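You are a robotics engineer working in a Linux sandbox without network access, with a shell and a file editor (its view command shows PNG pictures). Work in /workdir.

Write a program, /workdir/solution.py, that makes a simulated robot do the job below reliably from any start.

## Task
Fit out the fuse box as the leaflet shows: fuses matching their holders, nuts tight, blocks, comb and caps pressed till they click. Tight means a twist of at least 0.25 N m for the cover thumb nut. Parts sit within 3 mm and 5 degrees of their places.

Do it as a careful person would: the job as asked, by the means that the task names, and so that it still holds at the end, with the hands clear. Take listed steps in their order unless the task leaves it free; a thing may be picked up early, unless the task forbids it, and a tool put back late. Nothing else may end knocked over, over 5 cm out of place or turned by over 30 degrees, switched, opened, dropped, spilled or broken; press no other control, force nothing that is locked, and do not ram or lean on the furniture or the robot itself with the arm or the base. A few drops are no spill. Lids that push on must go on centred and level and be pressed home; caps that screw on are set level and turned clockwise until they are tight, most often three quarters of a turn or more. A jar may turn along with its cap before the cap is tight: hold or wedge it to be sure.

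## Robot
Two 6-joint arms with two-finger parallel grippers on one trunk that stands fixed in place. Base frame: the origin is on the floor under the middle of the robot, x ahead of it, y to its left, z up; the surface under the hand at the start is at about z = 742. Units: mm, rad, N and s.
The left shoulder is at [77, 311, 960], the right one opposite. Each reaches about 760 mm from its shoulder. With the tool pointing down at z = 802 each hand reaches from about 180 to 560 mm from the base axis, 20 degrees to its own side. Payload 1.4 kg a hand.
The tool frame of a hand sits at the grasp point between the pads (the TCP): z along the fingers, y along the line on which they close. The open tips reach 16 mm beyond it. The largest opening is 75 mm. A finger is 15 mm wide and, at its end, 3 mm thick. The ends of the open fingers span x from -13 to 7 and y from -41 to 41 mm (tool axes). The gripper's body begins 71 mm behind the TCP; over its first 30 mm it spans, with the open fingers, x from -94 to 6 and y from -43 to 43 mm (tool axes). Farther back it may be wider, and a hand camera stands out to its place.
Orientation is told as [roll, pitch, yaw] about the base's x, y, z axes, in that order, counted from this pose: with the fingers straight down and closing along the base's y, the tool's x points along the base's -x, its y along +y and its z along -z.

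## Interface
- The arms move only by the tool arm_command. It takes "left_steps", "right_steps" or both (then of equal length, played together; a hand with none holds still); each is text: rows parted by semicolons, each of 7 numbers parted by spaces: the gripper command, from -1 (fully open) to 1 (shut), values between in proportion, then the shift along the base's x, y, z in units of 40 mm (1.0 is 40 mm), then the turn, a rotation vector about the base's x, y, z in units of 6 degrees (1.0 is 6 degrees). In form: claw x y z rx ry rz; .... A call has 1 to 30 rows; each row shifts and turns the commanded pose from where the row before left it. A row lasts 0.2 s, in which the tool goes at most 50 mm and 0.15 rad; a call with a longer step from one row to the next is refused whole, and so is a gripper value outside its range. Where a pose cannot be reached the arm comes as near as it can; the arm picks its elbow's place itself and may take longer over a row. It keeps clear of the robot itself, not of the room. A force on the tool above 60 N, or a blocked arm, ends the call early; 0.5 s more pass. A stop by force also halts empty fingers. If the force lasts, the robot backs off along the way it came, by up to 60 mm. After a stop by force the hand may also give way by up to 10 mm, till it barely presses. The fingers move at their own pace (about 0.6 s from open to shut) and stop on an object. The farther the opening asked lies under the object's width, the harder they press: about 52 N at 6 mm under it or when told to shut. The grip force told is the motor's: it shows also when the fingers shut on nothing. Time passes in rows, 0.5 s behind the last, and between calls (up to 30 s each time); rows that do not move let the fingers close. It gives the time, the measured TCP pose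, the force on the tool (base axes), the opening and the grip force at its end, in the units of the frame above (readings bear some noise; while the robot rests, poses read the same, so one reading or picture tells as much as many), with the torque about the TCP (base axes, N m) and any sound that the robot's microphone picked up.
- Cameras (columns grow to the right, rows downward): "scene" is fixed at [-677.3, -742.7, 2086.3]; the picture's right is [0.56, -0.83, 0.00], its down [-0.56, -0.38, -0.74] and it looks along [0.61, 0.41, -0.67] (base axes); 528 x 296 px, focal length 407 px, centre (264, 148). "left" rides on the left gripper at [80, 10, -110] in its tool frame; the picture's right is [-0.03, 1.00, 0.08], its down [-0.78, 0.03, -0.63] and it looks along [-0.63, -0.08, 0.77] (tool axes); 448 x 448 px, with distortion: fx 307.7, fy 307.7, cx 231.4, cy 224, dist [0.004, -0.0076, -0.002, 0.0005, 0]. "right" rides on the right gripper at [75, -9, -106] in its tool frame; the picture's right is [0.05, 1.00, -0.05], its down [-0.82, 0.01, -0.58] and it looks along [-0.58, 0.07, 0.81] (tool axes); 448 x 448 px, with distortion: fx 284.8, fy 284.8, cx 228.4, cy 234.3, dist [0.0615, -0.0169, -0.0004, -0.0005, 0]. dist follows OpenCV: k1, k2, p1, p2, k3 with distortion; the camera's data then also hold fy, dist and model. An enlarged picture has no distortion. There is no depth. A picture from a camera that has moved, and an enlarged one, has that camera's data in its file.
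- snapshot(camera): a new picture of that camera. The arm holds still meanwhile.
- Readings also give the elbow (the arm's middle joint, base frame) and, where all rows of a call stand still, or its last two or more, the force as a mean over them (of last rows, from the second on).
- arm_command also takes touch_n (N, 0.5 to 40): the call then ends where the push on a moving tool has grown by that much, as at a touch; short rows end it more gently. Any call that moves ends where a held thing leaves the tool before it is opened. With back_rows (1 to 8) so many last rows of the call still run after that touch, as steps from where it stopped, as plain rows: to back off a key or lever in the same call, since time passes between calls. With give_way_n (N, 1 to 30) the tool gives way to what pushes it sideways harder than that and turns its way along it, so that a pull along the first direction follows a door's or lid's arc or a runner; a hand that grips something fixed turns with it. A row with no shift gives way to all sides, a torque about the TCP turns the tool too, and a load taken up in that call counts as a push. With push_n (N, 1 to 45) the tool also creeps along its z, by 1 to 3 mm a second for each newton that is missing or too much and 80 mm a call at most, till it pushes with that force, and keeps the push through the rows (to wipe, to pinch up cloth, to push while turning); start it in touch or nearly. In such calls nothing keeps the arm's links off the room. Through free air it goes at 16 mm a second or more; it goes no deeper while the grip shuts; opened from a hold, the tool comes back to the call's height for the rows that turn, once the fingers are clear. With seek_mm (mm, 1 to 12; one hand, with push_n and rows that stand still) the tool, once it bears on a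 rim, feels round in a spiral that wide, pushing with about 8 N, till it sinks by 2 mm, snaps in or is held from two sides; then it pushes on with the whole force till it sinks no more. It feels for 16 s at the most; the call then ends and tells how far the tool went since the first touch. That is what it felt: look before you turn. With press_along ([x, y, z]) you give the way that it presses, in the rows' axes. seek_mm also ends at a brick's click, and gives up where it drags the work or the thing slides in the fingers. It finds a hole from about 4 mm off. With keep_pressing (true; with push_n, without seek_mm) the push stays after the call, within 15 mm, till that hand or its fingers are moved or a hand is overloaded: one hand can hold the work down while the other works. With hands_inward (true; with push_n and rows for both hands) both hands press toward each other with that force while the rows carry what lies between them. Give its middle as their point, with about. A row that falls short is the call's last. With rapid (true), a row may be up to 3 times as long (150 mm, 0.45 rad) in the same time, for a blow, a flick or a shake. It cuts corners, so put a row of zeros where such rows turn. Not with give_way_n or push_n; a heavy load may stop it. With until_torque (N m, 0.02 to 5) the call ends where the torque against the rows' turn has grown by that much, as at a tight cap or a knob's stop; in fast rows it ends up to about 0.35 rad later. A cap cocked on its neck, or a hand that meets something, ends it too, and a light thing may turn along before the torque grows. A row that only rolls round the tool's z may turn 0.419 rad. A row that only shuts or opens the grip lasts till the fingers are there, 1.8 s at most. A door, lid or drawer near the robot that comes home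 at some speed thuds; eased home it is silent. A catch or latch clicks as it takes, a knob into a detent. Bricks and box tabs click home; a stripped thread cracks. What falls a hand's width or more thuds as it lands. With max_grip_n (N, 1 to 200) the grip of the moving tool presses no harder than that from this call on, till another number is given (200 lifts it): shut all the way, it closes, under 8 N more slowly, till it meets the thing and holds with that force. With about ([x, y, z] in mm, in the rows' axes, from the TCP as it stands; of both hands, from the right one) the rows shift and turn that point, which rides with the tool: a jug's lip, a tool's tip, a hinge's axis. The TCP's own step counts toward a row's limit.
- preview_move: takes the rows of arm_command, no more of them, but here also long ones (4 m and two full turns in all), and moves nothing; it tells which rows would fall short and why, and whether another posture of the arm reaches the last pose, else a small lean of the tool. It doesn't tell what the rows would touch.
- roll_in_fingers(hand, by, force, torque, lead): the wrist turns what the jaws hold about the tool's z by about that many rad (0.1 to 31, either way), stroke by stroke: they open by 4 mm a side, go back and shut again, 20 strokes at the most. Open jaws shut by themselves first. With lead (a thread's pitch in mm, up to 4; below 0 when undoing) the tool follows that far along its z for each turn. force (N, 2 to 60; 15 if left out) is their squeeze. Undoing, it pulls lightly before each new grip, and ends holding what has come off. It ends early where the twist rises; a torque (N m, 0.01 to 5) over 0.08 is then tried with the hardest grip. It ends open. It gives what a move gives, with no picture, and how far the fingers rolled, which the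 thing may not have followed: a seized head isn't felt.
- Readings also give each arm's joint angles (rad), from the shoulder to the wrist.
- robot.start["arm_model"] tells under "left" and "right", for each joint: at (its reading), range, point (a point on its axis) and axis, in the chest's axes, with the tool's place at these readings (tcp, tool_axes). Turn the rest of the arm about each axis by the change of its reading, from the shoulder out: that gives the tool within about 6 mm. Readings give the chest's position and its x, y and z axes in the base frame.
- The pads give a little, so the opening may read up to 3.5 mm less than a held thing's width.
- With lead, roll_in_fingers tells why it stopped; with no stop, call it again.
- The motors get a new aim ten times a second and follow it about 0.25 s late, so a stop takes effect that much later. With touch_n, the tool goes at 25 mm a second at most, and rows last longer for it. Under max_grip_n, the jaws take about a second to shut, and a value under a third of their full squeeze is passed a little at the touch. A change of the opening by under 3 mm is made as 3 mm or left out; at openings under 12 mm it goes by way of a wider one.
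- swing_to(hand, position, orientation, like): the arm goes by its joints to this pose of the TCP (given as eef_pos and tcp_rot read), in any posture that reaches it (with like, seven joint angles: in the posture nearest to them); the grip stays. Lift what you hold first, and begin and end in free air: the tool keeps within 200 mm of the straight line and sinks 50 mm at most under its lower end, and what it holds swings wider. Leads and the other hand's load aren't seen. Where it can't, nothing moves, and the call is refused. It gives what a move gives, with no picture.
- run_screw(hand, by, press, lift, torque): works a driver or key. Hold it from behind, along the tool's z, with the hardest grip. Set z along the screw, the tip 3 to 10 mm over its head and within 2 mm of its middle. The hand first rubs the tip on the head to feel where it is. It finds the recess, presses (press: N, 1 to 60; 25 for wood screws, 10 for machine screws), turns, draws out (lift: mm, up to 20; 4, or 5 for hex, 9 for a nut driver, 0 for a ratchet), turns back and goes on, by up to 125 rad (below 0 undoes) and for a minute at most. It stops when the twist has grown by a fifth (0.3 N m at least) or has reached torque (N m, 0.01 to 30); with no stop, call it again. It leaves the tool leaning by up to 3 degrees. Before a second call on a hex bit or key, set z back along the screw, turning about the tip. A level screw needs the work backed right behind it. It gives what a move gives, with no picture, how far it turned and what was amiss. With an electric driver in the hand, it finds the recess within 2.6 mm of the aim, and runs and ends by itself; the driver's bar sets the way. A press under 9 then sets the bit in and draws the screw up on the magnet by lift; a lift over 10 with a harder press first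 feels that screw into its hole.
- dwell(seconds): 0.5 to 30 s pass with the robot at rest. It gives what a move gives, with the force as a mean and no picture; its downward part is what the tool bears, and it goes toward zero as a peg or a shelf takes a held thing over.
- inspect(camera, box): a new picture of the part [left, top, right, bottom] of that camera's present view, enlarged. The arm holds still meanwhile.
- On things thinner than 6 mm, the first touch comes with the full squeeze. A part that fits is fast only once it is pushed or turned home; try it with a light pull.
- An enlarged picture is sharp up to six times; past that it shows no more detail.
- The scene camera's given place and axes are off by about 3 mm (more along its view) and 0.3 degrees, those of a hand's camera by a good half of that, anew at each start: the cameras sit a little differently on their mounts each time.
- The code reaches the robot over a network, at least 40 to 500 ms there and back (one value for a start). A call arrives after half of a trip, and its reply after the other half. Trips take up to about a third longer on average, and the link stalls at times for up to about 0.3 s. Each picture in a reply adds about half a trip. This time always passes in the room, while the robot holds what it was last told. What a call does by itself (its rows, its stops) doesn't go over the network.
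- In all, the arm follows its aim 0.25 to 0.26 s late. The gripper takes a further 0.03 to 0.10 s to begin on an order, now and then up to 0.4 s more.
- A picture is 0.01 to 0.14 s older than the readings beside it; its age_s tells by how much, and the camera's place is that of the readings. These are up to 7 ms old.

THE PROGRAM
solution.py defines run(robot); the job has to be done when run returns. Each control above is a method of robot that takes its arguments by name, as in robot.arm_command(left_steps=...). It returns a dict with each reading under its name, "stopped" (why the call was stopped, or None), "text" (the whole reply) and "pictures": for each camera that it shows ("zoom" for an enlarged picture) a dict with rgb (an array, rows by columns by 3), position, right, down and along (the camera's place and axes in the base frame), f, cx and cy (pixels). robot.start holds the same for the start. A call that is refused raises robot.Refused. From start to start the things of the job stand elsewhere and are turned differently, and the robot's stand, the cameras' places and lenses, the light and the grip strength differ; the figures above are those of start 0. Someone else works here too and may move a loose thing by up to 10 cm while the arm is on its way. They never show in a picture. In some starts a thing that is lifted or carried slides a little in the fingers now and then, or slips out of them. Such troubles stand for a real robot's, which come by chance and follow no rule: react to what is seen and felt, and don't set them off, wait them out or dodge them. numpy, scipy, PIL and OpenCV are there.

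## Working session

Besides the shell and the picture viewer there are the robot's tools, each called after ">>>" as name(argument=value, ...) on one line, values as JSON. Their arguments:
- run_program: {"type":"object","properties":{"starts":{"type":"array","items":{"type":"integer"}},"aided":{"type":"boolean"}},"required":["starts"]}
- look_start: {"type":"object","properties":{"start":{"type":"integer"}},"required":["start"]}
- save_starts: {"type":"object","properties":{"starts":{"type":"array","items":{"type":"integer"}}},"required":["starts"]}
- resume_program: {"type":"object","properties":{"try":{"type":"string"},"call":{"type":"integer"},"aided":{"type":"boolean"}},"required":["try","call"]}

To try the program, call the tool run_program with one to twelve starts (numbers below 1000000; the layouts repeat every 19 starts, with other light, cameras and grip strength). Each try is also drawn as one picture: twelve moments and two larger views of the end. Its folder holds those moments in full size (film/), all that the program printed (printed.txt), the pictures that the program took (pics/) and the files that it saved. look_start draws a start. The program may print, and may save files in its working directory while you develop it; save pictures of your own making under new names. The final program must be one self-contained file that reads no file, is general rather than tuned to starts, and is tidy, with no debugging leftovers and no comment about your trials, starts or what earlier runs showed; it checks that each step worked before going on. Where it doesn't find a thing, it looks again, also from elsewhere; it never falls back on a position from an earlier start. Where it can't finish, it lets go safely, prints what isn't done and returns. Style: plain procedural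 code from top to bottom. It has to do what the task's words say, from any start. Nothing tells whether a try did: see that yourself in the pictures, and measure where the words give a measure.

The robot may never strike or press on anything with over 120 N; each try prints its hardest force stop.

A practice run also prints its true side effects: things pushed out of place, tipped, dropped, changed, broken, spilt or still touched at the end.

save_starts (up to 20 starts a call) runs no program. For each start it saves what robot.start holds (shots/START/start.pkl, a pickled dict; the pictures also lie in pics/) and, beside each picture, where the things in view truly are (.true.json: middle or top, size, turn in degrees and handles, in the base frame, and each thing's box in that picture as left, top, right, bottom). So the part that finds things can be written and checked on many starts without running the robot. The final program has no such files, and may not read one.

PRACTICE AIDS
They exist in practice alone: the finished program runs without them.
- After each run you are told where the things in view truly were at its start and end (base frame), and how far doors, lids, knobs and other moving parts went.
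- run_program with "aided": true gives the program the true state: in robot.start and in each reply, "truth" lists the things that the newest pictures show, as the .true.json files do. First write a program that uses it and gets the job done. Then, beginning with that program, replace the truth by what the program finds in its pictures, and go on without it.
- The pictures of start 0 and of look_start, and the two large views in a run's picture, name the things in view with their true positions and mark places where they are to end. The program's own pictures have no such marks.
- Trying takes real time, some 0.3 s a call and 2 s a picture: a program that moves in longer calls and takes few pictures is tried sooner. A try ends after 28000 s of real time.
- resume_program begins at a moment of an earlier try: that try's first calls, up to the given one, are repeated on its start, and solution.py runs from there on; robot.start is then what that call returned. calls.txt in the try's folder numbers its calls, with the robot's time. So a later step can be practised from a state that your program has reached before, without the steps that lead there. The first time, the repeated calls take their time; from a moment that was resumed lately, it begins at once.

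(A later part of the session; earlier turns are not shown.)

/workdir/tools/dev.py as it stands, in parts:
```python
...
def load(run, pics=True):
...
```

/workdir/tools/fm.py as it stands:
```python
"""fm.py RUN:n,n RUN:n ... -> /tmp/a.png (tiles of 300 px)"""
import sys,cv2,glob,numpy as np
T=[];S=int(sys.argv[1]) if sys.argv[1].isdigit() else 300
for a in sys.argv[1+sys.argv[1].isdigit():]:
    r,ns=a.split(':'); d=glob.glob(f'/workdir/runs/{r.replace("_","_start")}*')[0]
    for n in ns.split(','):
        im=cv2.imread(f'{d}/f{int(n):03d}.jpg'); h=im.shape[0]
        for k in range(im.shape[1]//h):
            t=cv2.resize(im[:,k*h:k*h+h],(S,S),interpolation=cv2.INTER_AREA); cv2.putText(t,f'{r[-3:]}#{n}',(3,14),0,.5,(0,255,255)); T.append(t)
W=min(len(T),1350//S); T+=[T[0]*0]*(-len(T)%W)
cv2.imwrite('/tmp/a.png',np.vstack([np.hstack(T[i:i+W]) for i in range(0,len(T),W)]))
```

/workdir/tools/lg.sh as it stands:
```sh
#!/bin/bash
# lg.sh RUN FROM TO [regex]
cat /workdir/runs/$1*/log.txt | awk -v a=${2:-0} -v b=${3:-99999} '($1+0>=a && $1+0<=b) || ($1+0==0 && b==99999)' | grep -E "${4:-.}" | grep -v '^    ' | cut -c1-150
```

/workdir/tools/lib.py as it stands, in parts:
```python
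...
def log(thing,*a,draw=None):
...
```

```bash
cd /workdir; for d in runs/041_*; do echo "== $d $(grep DONE $d/log.txt | awk '{printf "%s %s; ", $1, $2}')"; grep -E "TROUBLE" $d/log.txt | sed 's/stopped in row.*hand)://; s/; the commanded.*@/ @/; s/TROUBLE//' | cut -c1-150; done
```

```text
== runs/041_start209 353 isol; 522 bhold; 635 rhold; 762 ghold; 874 yhold; 938 comb; 987 cove; 
1028   that is out of the right arm's reach @ fit_part deliver mount feel_in settle steer 
1139   the nut could not be brought to its seat @ fit_part deliver 
1258   the nut could not be brought to its seat @ fit_part deliver 
1382   the nut could not be brought to its seat @ fit_part deliver 
1515   the nut could not be brought to its seat @ fit_part deliver 
1648   the nut could not be brought to its seat @ do_job persist fit_part deliver 
== runs/041_start212 
262   the fingers closed to 0.0 mm, not on the yellow holder @ make_room deliver pick_up close_on 
288   the fingers closed to 0.0 mm, not on the yellow holder @ make_room deliver pick_up close_on 
318   the fingers closed to 0.0 mm, not on the yellow holder @ make_room deliver pick_up close_on 
338   no hand reaches the yellow holder @ make_room deliver free_up draw_nearer 
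345   no hand reaches the yellow holder @ make_room deliver free_up draw_nearer 
352   no hand reaches the yellow holder @ do_job persist make_room deliver free_up draw_nearer 
== runs/041_start213 375 isol; 447 bhold; 512 rhold; 573 ghold; 646 yhold; 702 comb; 761 cove; 919 nut; 1063 nut; 1111 bfuse; 1157 rfuse; 1230 gfuse; 1407 yfuse; 1456 cap; 1549 cap; 1586 cap; 1629 cap; 
1217   the green fuse is not on its seat @ fit_part deliver mount secure check_seat 
1263   that is out of the left arm's reach @ fit_part deliver mount line_up settle steer 
1326   that is out of the left arm's reach @ fit_part deliver mount feel_in settle steer 
1694   the box could not be slid to its place @ slide_box 
== runs/041_start214 821 isol; 920 bhold; 963 rhold; 1110 ghold; 1181 yhold; 1245 comb; 1326 cove; 1475 nut; 1620 nut; 
471   the fingers closed to 8.7 mm, not on the blue fuse @ make_room deliver pick_up close_on 
685   the fingers closed to 0.0 mm, not on the blue fuse @ make_room deliver pick_up close_on 
1909   not found: blue fuse @ fit_part deliver search 
2188   not found: blue fuse @ fit_part deliver search 
2480   not found: blue fuse @ fit_part deliver search 
2762   not found: blue fuse @ fit_part deliver search 
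== runs/041_start218 547 isol; 727 bhold; 807 rhold; 2438 ghold; 2541 yhold; 
347   the box could not be slid to its place @ make_room slide_box 
1154   not found: green holder, comb @ fit_part deliver search 
1453   not found: green holder, comb @ fit_part deliver search 
1740   not found: green holder, comb @ fit_part deliver search 
2051   not found: green holder, comb @ fit_part deliver search 
2346   not found: green holder, comb @ fit_part deliver search 
2554   the fingers closed to 14.8 mm, not on the comb @ fit_part deliver pick_up close_on 
== runs/041_start227 977 isol; 1046 bhold; 1086 rhold; 1162 ghold; 1234 yhold; 1300 comb; 1378 cove; 
236    the held thing left the tool @ make_room deliver pick_up withdraw steer play 
604    the held thing left the tool @ make_room deliver free_up deliver put_down come_over travel play 
918    the held thing left the tool @ make_room deliver free_up deliver put_down come_over travel play 
1589   no hand reaches the nut @ fit_part deliver free_up draw_nearer 
1596   no hand reaches the nut @ fit_part deliver free_up draw_nearer 
1603   no hand reaches the nut @ fit_part deliver free_up draw_nearer 
1610   no hand reaches the nut @ fit_part deliver free_up draw_nearer 
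```

```bash
cd /workdir; tools/lg.sh 041_start209 987 1075 'LEG|SEAT|DONE|MISS|off|peck|lowered|TROU|closed|exam|rather|>>' | cut -c1-120; python3 tools/fm.py 300 041_209:$(tools/lg.sh 041_start209 1029 1075 'exam' | grep -o '#[0-9]*' | tr -d '#' | head -4 | paste -sd,)
```

```text
987 cove SEATED? .88 [0.1 0.5 0.5 -1.7 0.3 0.0] 
987 cove DONE T[-1.1 0.9 -0.1]0 
987 nut LEG right .80 seat 20.0 25.3 [394 -279] 
990 nut examine .00 [394 -279 751] [0.0 0.0 0.0] #138
996 nut examine .68 [463 -258 751] [1.0 -2.2 0.2] #139
996 nut LEG right .81 seat 20.0 25.3 [464 -260] 
998 nut examine .72 [464 -260 751] [-0.2 -0.3 0.7] #140
1002 nut closed 24.6 25.3 [0.3 0.2 0.3 -0.0 -0.9 0.8] 
1013 nut off [1.6 0.4 -0.3 1.0 0.1 40] (0, 0.9) T[-2.1 0.8 40]1 
1019 nut off [0.1 -1.5 0.8 -2.7 -0.0 13.1] (2, 0.6) T[-9.6 -6.7 17.5]1 
1028 nut off [-3.3 19.4 -0.8 -1.5 -2.7 24.0] (4, 1.3) T[-1.0 -1.2 20.5]2 
1028  TROUBLE that is out of the right arm's reach @ fit_part deliver mount feel_in settle steer 
1041 nut LEG right .86 seat 22.2 25.3 [405 -72] 
1044 nut examine .09 [405 -72 983] [1.2 0.4 0.7] #147
1049 nut LEG left .35 seat 23.7 25.3 [388 -40] 
1053 nut examine .05 [388 -40 961] [0.4 -1.3 0.2] #148
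1058 nut LEG right .77 seat 35.9 25.3 [301 -578] 
1060 nut examine .00 [301 -579 962] [0.4 0.0 -0.0] #149
1064 nut LEG right .79 seat 36.5 25.3 [332 -564] 
1066 nut examine .00 [332 -564 961] [-1.8 0.9 -0.0] #150
1070 nut LEG right .79 seat 36.0 25.3 [364 -549] 
1072 nut examine .01 [364 -549 962] [0.9 1.4 -0.0] #151
```

View /tmp/a.png

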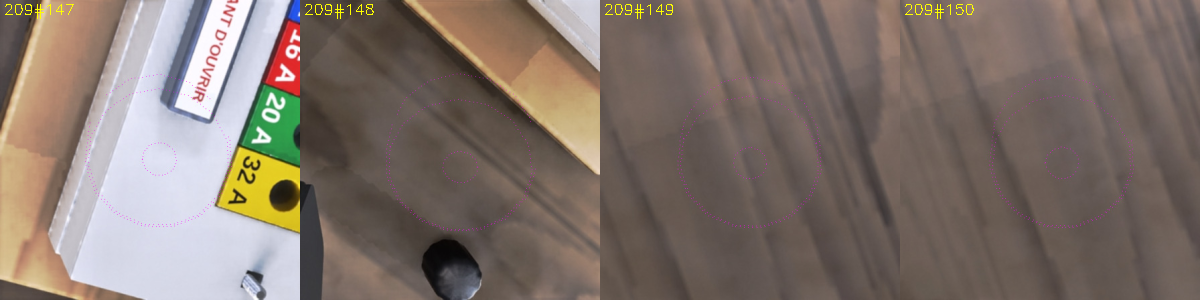

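```bash
cd /workdir; tools/lg.sh 041_start209 1002 1030 'measure|in hand' | cut -c1-130; python3 tools/fm.py 300 041_209:$(tools/lg.sh 041_start209 1002 1030 'measure|in hand' | grep -o '#[0-9]*' | tr -d '#' | head -5 | paste -sd,); cat tools/fm.py
```

```text
1004 nut in hand .57 [0.1 0.6 0.2 -1.0 0.1 -0.3] #141
1007 nut measure .82 [0.5 -1.1 -0.1 2.3] .39 [-0.3 -0.3 0.4 0.1 -0.2 -0.5] #142
1013 nut measure .73 .74 [0.0 -2.3 0.1 2.7] [-0.3 2.2 0.5 -1.8] .35 [0.4 0.0 -0.3 -0.5 0.3 1.8] #143
1019 nut measure .56 .73 [-0.7 -2.7 -2.0 10.7] [0.0 -2.9 -1.4 -0.8] .40 [0.6 -1.2 -0.1 -0.2 -1.1 4.5] #144
1028 nut measure .71 .75 [0.2 -0.8 1.3 2.4] [-0.1 2.2 0.8 -1.6] .35 [-4.0 19.1 0.1 -3.0 0.3 -1.7] #145
"""fm.py RUN:n,n RUN:n ... -> /tmp/a.png (tiles of 300 px)"""
import sys,cv2,glob,numpy as np
T=[];S=int(sys.argv[1]) if sys.argv[1].isdigit() else 300
for a in sys.argv[1+sys.argv[1].isdigit():]:
    r,ns=a.split(':'); d=glob.glob(f'/workdir/runs/{r.replace("_","_start")}*')[0]
    for n in ns.split(','):
        im=cv2.imread(f'{d}/f{int(n):03d}.jpg'); h=im.shape[0]
        for k in range(im.shape[1]//h):
            t=cv2.resize(im[:,k*h:k*h+h],(S,S),interpolation=cv2.INTER_AREA); cv2.putText(t,f'{r[-3:]}#{n}',(3,14),0,.5,(0,255,255)); T.append(t)
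W=min(len(T),1350//S); T+=[T[0]*0]*(-len(T)%W)
cv2.imwrite('/tmp/a.png',np.vstack([np.hstack(T[i:i+W]) for i in range(0,len(T),W)]))
```

View /tmp/a.png

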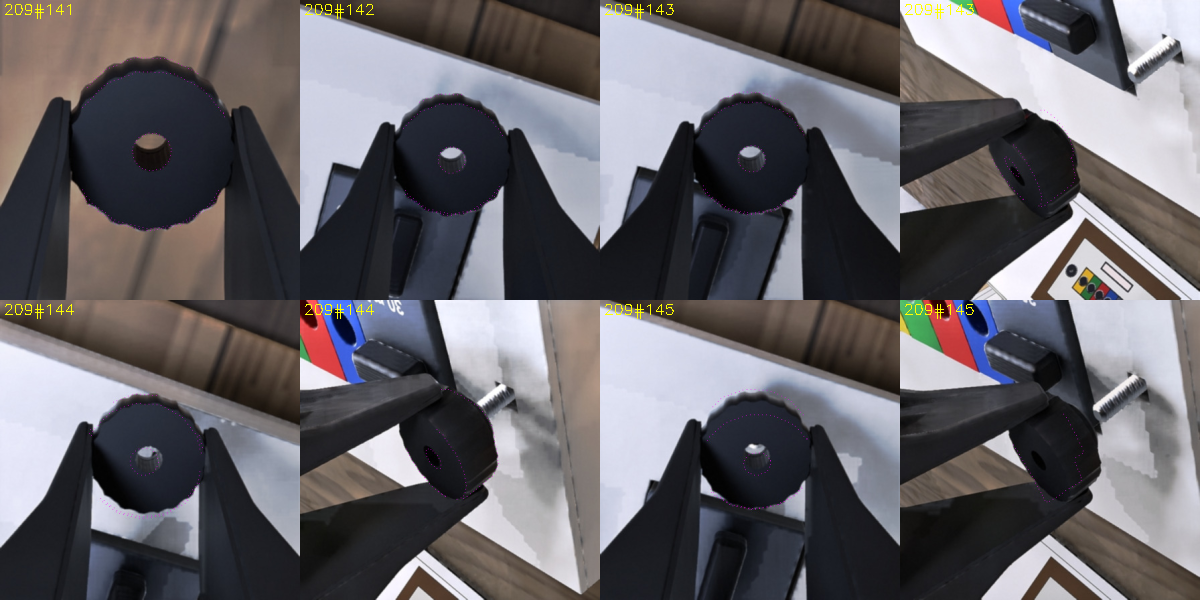

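```bash
cd /workdir; cat tools/slim.py | head -30; cat > tools/mstat.py <<'EOF'
"""mounts: elbow, rounds, misses"""
import sys; sys.path[:0]=['/workdir/tools']
from sv import *
import glob,re
rows=[]
for d in sorted(sum((glob.glob(f'/workdir/runs/{a}*') for a in sys.argv[1:]),[])):
    L={e[0]:e for e in load(d,False)}; offs=miss=0
    for l in open(d+'/log.txt'):
        p=l.split()
        if len(p)<3: continue
        if p[2]=='LEG' or p[1]=='TROUBLE' or p[2]=='DONE':
            if offs: rows.append((el,kind,offs,miss,'X' if p[1]=='TROUBLE' else ''))
            offs=miss=0
        elif p[2]=='off':
            offs+=1; n=int(p[0]); kind=p[1][-4:]; hand=L[n-3][2]['camera']
            while 'left_eef_pos' not in L[n][3]: n-=1
            el=L[n][3][hand+'_joint angles'][3]
        elif p[2]=='MISS': miss+=1
for group in (('fuse','nut','cap'),('isol','hold','comb','cove')):
    print(' '.join(f'{r[0]:.2f}{r[1][0]}{r[2]}/{r[3]}{r[4]}' for r in sorted(rows) if r[1] in group))
EOF
python3 tools/mstat.py 041; python3 tools/mstat.py 039
```

```text
from rp import *
def slim(run):
    """the log without pictures (cached)"""
    f=f'/workdir/runs/{run}/slim.pkl'
    if not os.path.exists(f):
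        L={}
        with open(f'/workdir/runs/{run}/log.pkl','rb') as g:
            while True:
                try: e=pickle.load(g)
                except Exception: break
                e[3].pop('pictures',None); L[e[0]]=e
        pickle.dump(L,open(f,'wb'))
    return pickle.load(open(f,'rb'))
def commands(L):
    """commanded pose of each hand after each call (approximate after stops)"""
    C={h:read_pose(L[0][3],h) for h in HANDS}; out={}
    for n in sorted(L):
        r=L[n][3]
        for h in HANDS:
            if L[n][1]=='arm_command' and h+'_steps' in L[n][2] and 'refused' not in r:
                for x in np.array([x.split() for x in L[n][2][h+'_steps'].split(';')],float):
                    C[h]=pose(rot(x[4:]*6*DEG)@C[h][:3,:3],C[h][:3,3]+40*x[1:4])
        out[n]=dict(C)
        if r.get('stopped') or 'out of reach' in r.get('text',''):
            for h in HANDS:
                if h+'_steps' in L[n][2]: C[h]=read_pose(r,h)
    return out
0.52f3/0X 0.63f3/0 0.63n3/0X 0.65n2/0 0.69f2/0X 0.71c2/0 0.76f3/0X 0.79f2/0 0.87n3/0 0.97f2/0 1.06c2/0 1.16c5/0 1.20c2/0 1.31n2/0 1.78n2/0
0.51h2/0 0.58i2/0 0.61h2/0 0.63h3/0 0.65h2/0 0.67h3/0 0.68i2/0 0.69h3/0 0.70h2/0 0.73i2/0 0.74c2/0 0.78c2/0 0.78i3/0 0.79h2/0 0.81i2/0 0.84c2/2 0.91c2/2 0.91h3/0 0.92h3/0 0.95c2/1 1.02c3/0 1.08h2/0 1.08c3/0 1.16h3/0 1.16h2/0 1.25h2/0 1.26c2/0 1.30h2/0 1.38h2/0 1.42h2/0 1.47h2/0 1.47h3/0 1.50h3/0
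0.44c4/0 0.50c4/0 0.57n2/0 0.64n24/5 0.66n3/0 0.67c4/0 0.68f28/7X 0.70c4/0 0.71f28/7X 0.72f28/7X 0.75n7/2 0.76f28/7X 0.87f4/0 0.91f4/0 0.92f4/0 1.13f4/0 1.16n2/0X 1.21n4/0 1.22n3/0X 1.23f23/7X 1.40n18/5X
0.49c4/0 0.56h3/0 0.59h3/0 0.59h2/0 0.59h2/0 0.60c2/0 0.60h4/0 0.61h3/0 0.62h3/0 0.65h2/0 0.68h2/0 0.69c8/1 0.69h2/0 0.71h3/0 0.72h3/1 0.73c4/0 0.76h2/0 0.76h2/0 0.76i4/0 0.77c4/0 0.77c4/0 0.78i2/0 0.80i3/0 0.81h4/0 0.81h3/0 0.83c4/0 0.83c2/0 0.85h2/0 0.86c3/0 0.88i4/0 0.88c4/0 0.89c4/0 0.89h2/0 0.91h2/0 0.91c2/0 0.93h2/0 0.94c4/1 0.94h2/0 0.95h3/0 0.97i1/0 0.99i1/0 1.06h3/0 1.15h2/0 1.18c7/1 1.20h2/0 1.21i1/0 1.31h2/0 1.35h3/0 1.36i2/0 1.45h2/0 1.48h3/0 1.52h4/0 1.52c2/0 1.57h8/1 1.58h2/0
```

```bash
cd /workdir; tools/lg.sh 041_start213 1157 1232 'LEG|SEAT|DONE|MISS|off|peck|lowered|TROU|closed|>>' | cut -c1-120; tools/lg.sh 041_start213 1629 1769 'SLIDE|found|TROU|dragged' | awk '!/dragged/ || NR%4==0' | cut -c1-100 | head -24
```

```text
1157 rfuse SEATED? .95 [-1.2 -0.7 -0.0 -1.1 -0.2 2.4] 
1157 rfuse DONE T? 
1157 gfuse LEG left 1.3 seat 15.0 9.6 [599 433] 
1169 gfuse closed 8.8 9.6 [0.0 -0.3 -0.1 -0.4 0.0 1.1] 
1180 gfuse off [-2.3 -13.6 0.2 1.7 -0.5 27.6] (0, 1.7) T? 
1187 gfuse off [1.4 3.8 -0.1 -3.4 -0.8 24.7] (3, 0.7) T? 
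1195 gfuse off [0.8 1.1 0.0 1.3 0.9 27.1] (4, 0.8) T? 
1201 gfuse peck [0.0 0.0 0.0] (5, 0.8) T? 
1206 gfuse lowered [1.5 1.0 13.8] [0.5 -0.3 3.2] 
1211 gfuse SEATED? .65 [-1.4 1.4 0.1 2.5 1.1 -2.3] 
1214 gfuse SEATED? .54 [-2.7 -5.3 -0.8 2.0 2.8 0.1] 
1217 gfuse SEATED? .51 [0.9 0.7 -0.4 0.3 5.2 -1.9] 
1217  TROUBLE the green fuse is not on its seat @ fit_part deliver mount secure check_seat 
1227 gfuse SEATED? .64 [-3.3 5.8 1.5 -2.5 -2.7 1.1] 
1230 gfuse SEATED? .56 [2.6 -1.3 -0.0 -0.9 -0.7 -0.7] 
1230 gfuse DONE T? 
1230 yfuse LEG left 1.1 seat 15.0 9.6 [555 412] 
1629 box SLIDE 96.5 ('left', array([ 0.63, -0.13, -0.77])) 
1638  dragged [3.4 0.6 -2.6] [-8.3 5.0 6.9] 
1642  dragged [6.8 0.7 -2.3] [-17.1 7.6 19.9] 
1648 box found .29 [0.0 -1.5 -79 0.0] #182
1650 box found .62 [-4.6 -1.7 -86 -0.1] #183
1650 box SLIDE 85.9 ('left', array([ 0.62, -0.18, -0.77])) 
1662  dragged [4.6 -0.5 -2.3] [-10.3 6.5 9.9] 
1670 box found .22 [0.1 0.1 -64 0.2] #184
1672 box found .64 [-0.7 -0.3 -83 0.0] #185
1672 box SLIDE 83.3 ('left', array([ 0.62, -0.19, -0.77])) 
1682  dragged [2.5 -0.0 -2.5] [-4.9 2.8 3.3] 
1686  dragged [5.3 -0.1 -2.4] [-17.3 10.9 18.3] 
1692 box found .22 [-0.0 0.1 -61 0.2] #186
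1694 box found .63 [-0.6 -0.5 -82 -0.1] #187
1694 box SLIDE 81.5 ('left', array([ 0.61, -0.19, -0.77])) 
1694  TROUBLE the box could not be slid to its place @ slide_box 
1701 box found .59 [0.1 0.3 1.3 0.2] #188
1701 box SLIDE 80.3 ('left', array([ 0.61, -0.19, -0.77])) 
1709  dragged [-0.7 0.2 -0.4] [-0.6 0.8 1.2] 
1713  dragged [5.0 -0.4 -2.2] [-13.6 7.3 14.2] 
1720 box found .73 [-0.7 -0.5 -79 0.1] #189
1720 box SLIDE 78.7 ('left', array([ 0.61, -0.2 , -0.77])) 
1732  dragged [4.8 -0.6 -2.8] [-10.6 6.5 8.8] 
1740 box found .74 [-0.5 -0.6 -77 0.3] #190
```

```bash
cd /workdir; tools/lg.sh 041_start212 220 340 'LEG|DRAG|TROU|closed|exam|>>' | cut -c1-110; echo; tools/lg.sh 041_start214 190 760 'LEG|DRAG|SLIDE|TROU|fuse (closed|exam)|>>' | cut -c1-100
```

```text
227 ghold examine .91 [359 -379 766] [0.1 -0.7 -0.7] #23
252 yhold LEG left 8.6 table 39.7 37 [651 614] 
255 yhold examine .96 [651 614 750] [0.1 -0.2 -1.0] #25
262 yhold closed .00 37 [-0.1 -0.5 0.2 -1.7 2.0 -1.1] 
262  TROUBLE the fingers closed to 0.0 mm, not on the yellow holder @ make_room deliver pick_up close_on 
273 yhold LEG left 8.6 table 39.7 37 [652 614] 
277 yhold examine .96 [652 614 750] [16.4 11.7 -0.4] #27
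277 yhold LEG left 9.4 table 51.1 37 [668 625] 
281 yhold examine .93 [668 625 750] [-0.7 -1.4 -1.1] #28
288 yhold closed .00 37 [-0.6 -0.4 0.3 -2.6 5.1 -4.0] 
288  TROUBLE the fingers closed to 0.0 mm, not on the yellow holder @ make_room deliver pick_up close_on 
299 yhold LEG left 9.3 table 42.1 37 [667 624] 
303 yhold examine .72 [667 624 750] [15.2 5.7 0.2] #30
303 yhold LEG left 9.2 table 42.1 37 [682 630] 
307 yhold examine .65 [682 630 750] [-2.7 0.1 -1.2] #31
318 yhold closed .00 37 [0.9 0.5 0.3 1.6 -4.0 -0.2] 
318  TROUBLE the fingers closed to 0.0 mm, not on the yellow holder @ make_room deliver pick_up close_on 
329 yhold LEG left 9.5 table 39.7 37 [680 630] 
332 yhold examine .14 [680 630 750] [1.8 6.9 0.3] #33
338 yhold examine .94 [697 660 750] [0.3 -4.0 -1.8] #34
338 yhold LEG left inf table 62.0 52 [697 656] 
338  TROUBLE no hand reaches the yellow holder @ make_room deliver free_up draw_nearer 

269 bhold LEG right 2.1 table 5.0 43.3 [406 -12.7] 
300 yfuse LEG left .07 table .00 9.8 [386 94] 
304 yfuse examine .91 [386 94 756] [1.0 1.0 0.2] #44
311 yfuse closed 8.9 9.8 [-0.3 -0.0 -0.1 0.1 0.9 1.5] 
324 yfuse examine .83 [341 381 756] [0.5 -0.6 -0.3] #47
324 gfuse LEG left .08 table .00 9.8 [448 74] 
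326 gfuse examine .72 [447 74 756] [0.3 0.5 -0.3] #48
334 gfuse closed 8.9 9.8 [0.3 0.0 0.0 0.5 -0.7 2.6] 
346 gfuse examine .68 [349 450 756] [-0.2 2.9 0.2] #51
346 rfuse LEG left .09 table .00 9.8 [484 127] 
349 rfuse examine .75 [484 127 756] [-0.2 -0.1 -0.2] #52
355 rfuse closed 9.1 9.8 [-0.6 -0.2 0.1 -0.3 2.9 3.6] 
366 rfuse examine .80 [309 319 756] [-0.8 -0.4 0.5] #55
366 box SLIDE -104.2 ('left', array([ 0.34, -0.01, -0.94])) 
390 cap LEG left inf table 62.0 25 [510 -170] 
390 nut LEG right .09 table .00 24.2 [509 -168] 
403 nut LEG right .09 table .00 24.2 [516 -228] 
427 cap LEG right .10 table .00 18.5 [510 -170] 
436 cap LEG right .09 table .00 18.5 [525 -291] 
455 bfuse LEG left 6.0 table 58.7 18 [725 16.4] 
460 bfuse examine .60 [725 16.3 756] [0.8 -1.4 -0.3] #71
471 bfuse closed 8.7 18 [0.0 0.2 0.1 2.7 -0.5 2.0] 
471  TROUBLE the fingers closed to 8.7 mm, not on the blue fuse @ make_room deliver pick_up close_on
482 bfuse LEG left 6.1 table 58.7 18 [726 15.0] 
485 bfuse examine .13 [726 15.1 756] [7.3 -3.6 1.6] #73
491 bfuse examine .50 [732 19.2 743] [-1.5 -1.3 -0.3] #74
493 bfuse examine .45 [733 19.9 743] [-3.2 -2.7 -0.5] #75
499 bfuse examine .54 [732 19.3 743] [-0.1 0.4 -0.4] #76
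501 bfuse examine .53 [729 17.7 743] [1.7 0.9 -0.1] #77
503 bfuse examine .46 [732 19.8 743] [-2.6 -2.6 -0.6] #78
511 bfuse examine .20 [715 23.9 756] [0.9 11.5 0.0] #79
513 bfuse examine .17 [727 24.9 756] [16.6 0.3 -0.1] #80
515 bfuse examine .54 [729 17.3 743] [1.6 0.6 -0.4] #81
517 bfuse examine .49 [729 16.9 743] [1.0 0.5 -0.4] #82
519 bfuse examine .12 [715 23.9 756] [5.8 -2.5 0.2] #83
525 bfuse examine .54 [729 17.5 743] [1.1 2.2 -0.3] #84
527 bfuse examine .46 [730 18.0 743] [-0.5 -1.0 -0.4] #85
529 bfuse examine .15 [723 20.2 743] [-0.9 -1.1 -0.0] #86
535 bfuse examine .56 [729 17.4 743] [1.4 2.5 -0.3] #87
535 bfuse LEG left inf table 62.0 13 [731 19.9] 
535 bfuse DRAG [-60 -80 0.0] left [0.8 -0.1 -0.6] [19.9 26.5 -0.3] 
562 bfuse examine .17 [715 -13.3 756] [-2.2 2.8 -0.1] #88
564 bfuse examine .76 [724 -9.5 743] [-2.1 3.2 -0.4] #89
564 bfuse LEG left inf table 62.0 13 [722 -6.3] 
564 bfuse DRAG [-60 -60 0.0] left [0.6 -0.6 -0.5] [15.6 15.6 7.1] 
590 bfuse examine .62 [725 -14.3 743] [-0.8 2.1 -0.4] #90
590 bfuse LEG left inf table 62.0 13 [724 -12.1] 
590 bfuse DRAG [-60 -80 0.0] left [0.7 -0.5 -0.5] [17.7 23.6 3.4] 
621 bfuse examine .09 [722 -23.6 756] [3.0 -1.2 0.2] #91
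623 bfuse examine .65 [728 -22.6 743] [0.7 2.4 -0.3] #92
623 bfuse LEG left inf table 62.0 13 [728 -20.2] 
623 bfuse DRAG [-60 0.0 0.0] right [0.8 0.2 -0.6] [23.0 0.0 4.2] 
644 bfuse examine .10 [674 -9.2 756] [-6.0 -0.5 -0.1] #93
646 bfuse examine .19 [668 -14.2 756] [2.5 -0.4 0.1] #94
648 bfuse examine .57 [675 -13.9 743] [0.8 -1.4 -0.5] #95
648 bfuse LEG left inf table 62.0 13 [676 -15.4] 
648 bfuse DRAG [-20.0 -20.0 0.0] left [0.7 -0.2 -0.7] [20.7 20.7 -0.4] 
673 bfuse examine .05 [662 -39 756] [3.1 -0.2 0.1] #96
675 bfuse examine .74 [668 -38 743] [-0.1 0.6 -0.5] #97
675 bfuse LEG right 5.3 table 45.0 9.8 [668 -37] 
677 bfuse examine .66 [668 -37 743] [-2.5 0.3 -0.5] #98
685 bfuse closed .00 9.8 [0.0 -0.3 -0.2 -4.7 0.3 -2.8] 
685  TROUBLE the fingers closed to 0.0 mm, not on the blue fuse @ make_room deliver pick_up close_on
696 comb LEG left inf table 56.4 25 [773 380] 
696 comb DRAG [-40 80 0.0] left [0.7 0.3 -0.6] [12.0 -24.1 5.0] 
721 comb LEG left 9.1 table 47.9 9 [736 466] 
743 isol LEG left 2.8 table 45.0 43.3 [430 398] 
```

```bash
cd /workdir && wc -l src/*.py
```

```text
   184 src/a_kin.py
   153 src/b_shapes.py
   165 src/c_fit.py
   163 src/d_find.py
   176 src/e_calib.py
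   156 src/f_move.py
   189 src/g_room.py
   200 src/h_survey.py
   229 src/i_plan.py
   154 src/j_hands.py
   239 src/k_mount.py
   206 src/l_job.py
  2214 total
```

```bash
cd /workdir && cat src/l_job.py
```

```text
# ---------------------------------------------------------------------------
# The job
# ---------------------------------------------------------------------------
WORK_X = 490


def steps_of(world):
    """The parts in the leaflet's order, each with its seat."""
    def parts(kind):
        return sorted((t for t in world.things if t.kind == kind), key=lambda t: (*world.box.colour, None).index(t.colour))

    slots = (1, 2, 3, 4)
    places = {"isolator": (0,), "holder": slots, "comb": (0,), "cover": (0,), "nut": (-1, 1), "fuse": slots, "cap": slots}
    return [(thing, seat_of(world, thing, place)) for kind in places for thing, place in zip(parts(kind), places[kind])]


def loose_parts(world):
    """The parts that lie about, the nearest first."""
    return sorted((t for t, _ in steps_of(world) if t.seat is None and t.T is not None), key=lambda t: t.T[0, 3])


def next_leg(world, thing, seat):
    grips = grips_of(thing.kind, thing.size)
    if pick_costs(world, thing, grips)[1].min() == np.inf:
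        return leg_aside(world, thing, slanted_grips(world, thing))
    if seat is None or thing.kind in BLOCKS and not thing.ends_known and thing.T[2, 2] < 0.5:
        return leg_aside(world, thing, grips)
    return leg_to_seat(world, thing, seat)


def draw_nearer(world, thing):
    """Slide a part that no grip reaches to where one does, or as far as a straight move goes on the way there."""
    maps, grips, outline = surroundings(world, thing), grips_of(thing.kind, thing.size), apply(thing.T, outline_points(thing))
    moves = np.array(list(itertools.product(range(-200, 41, 20), range(-200, 201, 20), [0])))
    room = headroom(maps[EASY], outline + 3 * EZ + np.linspace(moves / 12, moves, 12)[:, :, None])
    moves, straight = moves[room[-1] > 0], (room.min(0) > 0)[room[-1] > 0]
    to_go = 30 * grip_costs(world, thing, shift([0 * EX, *moves]) @ thing.T, grips, maps)[1:].min((1, 2), initial=30)
    apart = length(moves[:, None] - moves)
    for _ in range(30):
        to_go = np.where(apart < 30, to_go + apart, np.inf).min(1, initial=np.inf)
    costs = np.where(straight & moves.any(1), to_go + 0.5 * length(moves), np.inf)
    for move in moves[np.argsort(costs)[:min(12, np.isfinite(costs).sum())]]:
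        depth = ((centre_of(thing) - outline) @ unit(move)).max()
        points = [(*(centre_of(thing) - back * unit(move))[:2], world.table_z + 4) for back in spaced(4, depth + 14, 4)]
        arm, start = drag_start(world, thing, move, points, 0)
        if arm:
            log(thing, 'DRAG', move, arm.hand, start[:3, 2], apply(start, 14 * EZ) - centre_of(thing))
            drag(world, arm, start, move + 6 * unit(move), 0, 2)
            thing.T, thing.last_seen = None, centre_of(thing) + move
            return
    raise Trouble(f"no hand reaches the {name_of(thing)}")


def free_up(world, thing):
    """Take away a part that is in the hand's way, or else slide the thing itself."""
    others = {t.number: t for t in loose_parts(world) if t is not thing}
    leg = next_leg(Record(**{**vars(world), "things": [t for t in world.things if t.number not in others]}), thing, None)
    q = joints_for(leg.arm, leg.start @ leg.grip)[0]
    for other in others.values() if leg.cost < np.inf else ():
        if clearance(leg.arm, q, leg.width + 7, height_maps(0, [(solids_of(other), other.T)])) < 0:
            if next_leg(world, other, None).cost < np.inf:
                return deliver(world, other, None)
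    draw_nearer(world, thing)


def deliver(world, thing, seat):
    """Bring a part to its seat or, without one, to a handy place."""
    for _ in range(15):
        checkpoint(world)  # dev
        if thing.T is None:
            search(world, thing.last_seen)
        thing.last_seen = centre_of(thing)
        leg = next_leg(world, thing, seat)
        log(thing, 'LEG', leg.arm.hand, leg.cost, 'table' if leg.end is not None else 'hand' if leg.taken else 'seat', math.acos(min(1, -(leg.start @ leg.grip)[2, 2])) / DEG, leg.width, thing.last_seen[:2])
        if leg.cost == np.inf:
            free_up(world, thing)
        elif not pick_up(world, thing, leg):
            continue
        elif leg.end is None:
            if leg.taken:
                hand_over(world, leg.arm, leg.taken)
            return mount(world, other_arm(world, leg.arm) if leg.taken else leg.arm, leg.seat)
        else:
            put_down(world, leg.arm, leg.end)
            if seat is None:
                return
    raise Trouble(f"the {name_of(thing)} could not be brought to its seat")


def slide_box(world, goal):
    """Draw the box nearer by its front wall, or push it back by its board, till it stands level with the goal."""
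    box = world.box
    for tries_left in (3, 2, 1, 0):
        way = apply(inverse(box.T), goal)[1]
        if abs(way) < 15:
            return
        points = apply(box.T, box.size * (spaced((0, -51, 28), (0, -33, 28), 4) if way < 0 else np.array([(0, -98, 7)])))
        move = (way + 4 * np.sign(way)) * box.T[:3, 1]
        arm, start = drag_start(world, box, move, points, FULL_OPENING)
        log(box, 'SLIDE', way, arm and (arm.hand, start[:3, 2]))
        if arm is None or not tries_left:
            raise Trouble("the box could not be slid to its place")
        drag(world, arm, start, move, FULL_OPENING, 0)
        note_box(world, box.T @ shift(way * EY))
        find_box(world)


def make_room(world, home):
    """Draw the box to where the hands reach all its seats, and fetch the parts that it will bar once it is built up."""
    if any(t.seat is not None for t in world.things): return  # dev
    pull = max(home[0, 3] - WORK_X, 0) / home[0, 1]
    half = world.size * np.array([125, 90]) + 12
    world.reserved = [([cuboid(half[0], (-half[1] - pull, half[1]), (0, 100), "black")], home)]
    lane = height_maps(0, world.reserved)[TIGHT]
    for thing in loose_parts(world):
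        if pull > 15 and headroom(lane, apply(thing.T, outline_points(thing))) < 0 and apply(inverse(home), centre_of(thing))[1] < 0:
            deliver(world, thing, None)
    slide_box(world, apply(home, -pull * EY))
    built = [(solids_of(thing), world.box.T @ seat) for thing, seat in steps_of(world)]
    for thing in loose_parts(world):
        if pick_costs(world, thing, grips_of(thing.kind, thing.size), built)[1].min() == np.inf:
            deliver(world, thing, None)


def fit_part(world, thing, seat):
    """Fit a part; if an earlier try left it at its seat, see first whether that will do."""
    centre = centre_of(thing, world.box.T @ seat)
    if length(thing.last_seen - centre) < 50:
        arm = nearest_arm(world, centre)
        look_from(world, arm, [centre], (-0.6, 0.5 * SIDE[arm.hand], 1), 220, thing)
        with suppress(Trouble):
            return secure(world, arm, thing, seat)
    deliver(world, thing, seat)


def clear_hand(world, arm):
    """Bring a hand up and back from wherever it was stopped, and put down what it still holds."""
    take_in(world, world.robot.dwell(seconds=1))
    if arm.held and arm.gap < 2.5:
        arm.held.T, arm.held = None, None
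    if clearance(arm, arm.q, arm.gap, surroundings(world, arm.held), HAND_BALL, load=load_of(arm)) < 5:
        for _ in range(2):
            play(world, arm, [arm.q], 0.3)
        if not arm.held or arm.held.fast:
            let_go(world, arm, 6)
        withdraw(world, arm, 30)
    if arm.held:
        grips, maps = grip_table([(arm.grasp, arm.gap, 0)]), surroundings(world, arm.held, world.reserved)
        rests = [arm.rest, *resting_poses(arm.held.kind, solids_of(arm.held))]
        places, puts = stations(world, arm.held, rests, grips, maps, HANDY_PLACES)
        put_down(world, arm, places[puts[:, HANDS.index(arm.hand), 0].argmin()])
    park(world, arm)


def clear_hands(world):
    """The higher hand goes first. Both get a second turn, as one may have been in the other's way."""
    for arm in 2 * sorted(world.arms, key=lambda arm: (bool(arm.held), -tool_pose(arm)[2, 3])):
        with suppress(Trouble, world.robot.Refused):
            clear_hand(world, arm)
    world.seating = None


def persist(world, step, *arguments):
    """Try a step till it works; after trouble the hands come clear and look at the box anew."""
    for _ in range(5):
        try:
            return step(world, *arguments)
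        except (Trouble, ValueError, world.robot.Refused) as trouble:
            log_trouble(trouble)
            print("Trying again:", trouble)
            clear_hands(world)
            find_box(world)
    step(world, *arguments)


def do_job(world):
    home = world.box.T
    home = world.home = getattr(world, "home", home)  # dev
    persist(world, make_room, home)
    for thing, seat in steps_of(world):
        if thing.seat is not None: continue  # dev
        persist(world, fit_part, thing, seat)
    checkpoint(world)  # dev
    if length(world.box.T[:3, 3] - home[:3, 3]) > 30:
        persist(world, slide_box, home[:3, 3])


def run(robot):
    world = new_world(robot)
    try:
        try:
            survey(world, 0)
        except Trouble as trouble:
            log_trouble(trouble)
            print("Looking again:", trouble)
            survey(world, 1)
        checkpoint(world)  # dev
        do_job(world)
        print("The fuse box is fitted out.")
    except (Trouble, ValueError, robot.Refused) as trouble:
        log_trouble(trouble)
        print("Stopped:", trouble)
        print("Not fitted:", ", ".join(name_of(t) for t in world.things if t.kind in STRAIGHT and t.seat is None) or "nothing")
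    clear_hands(world)
```

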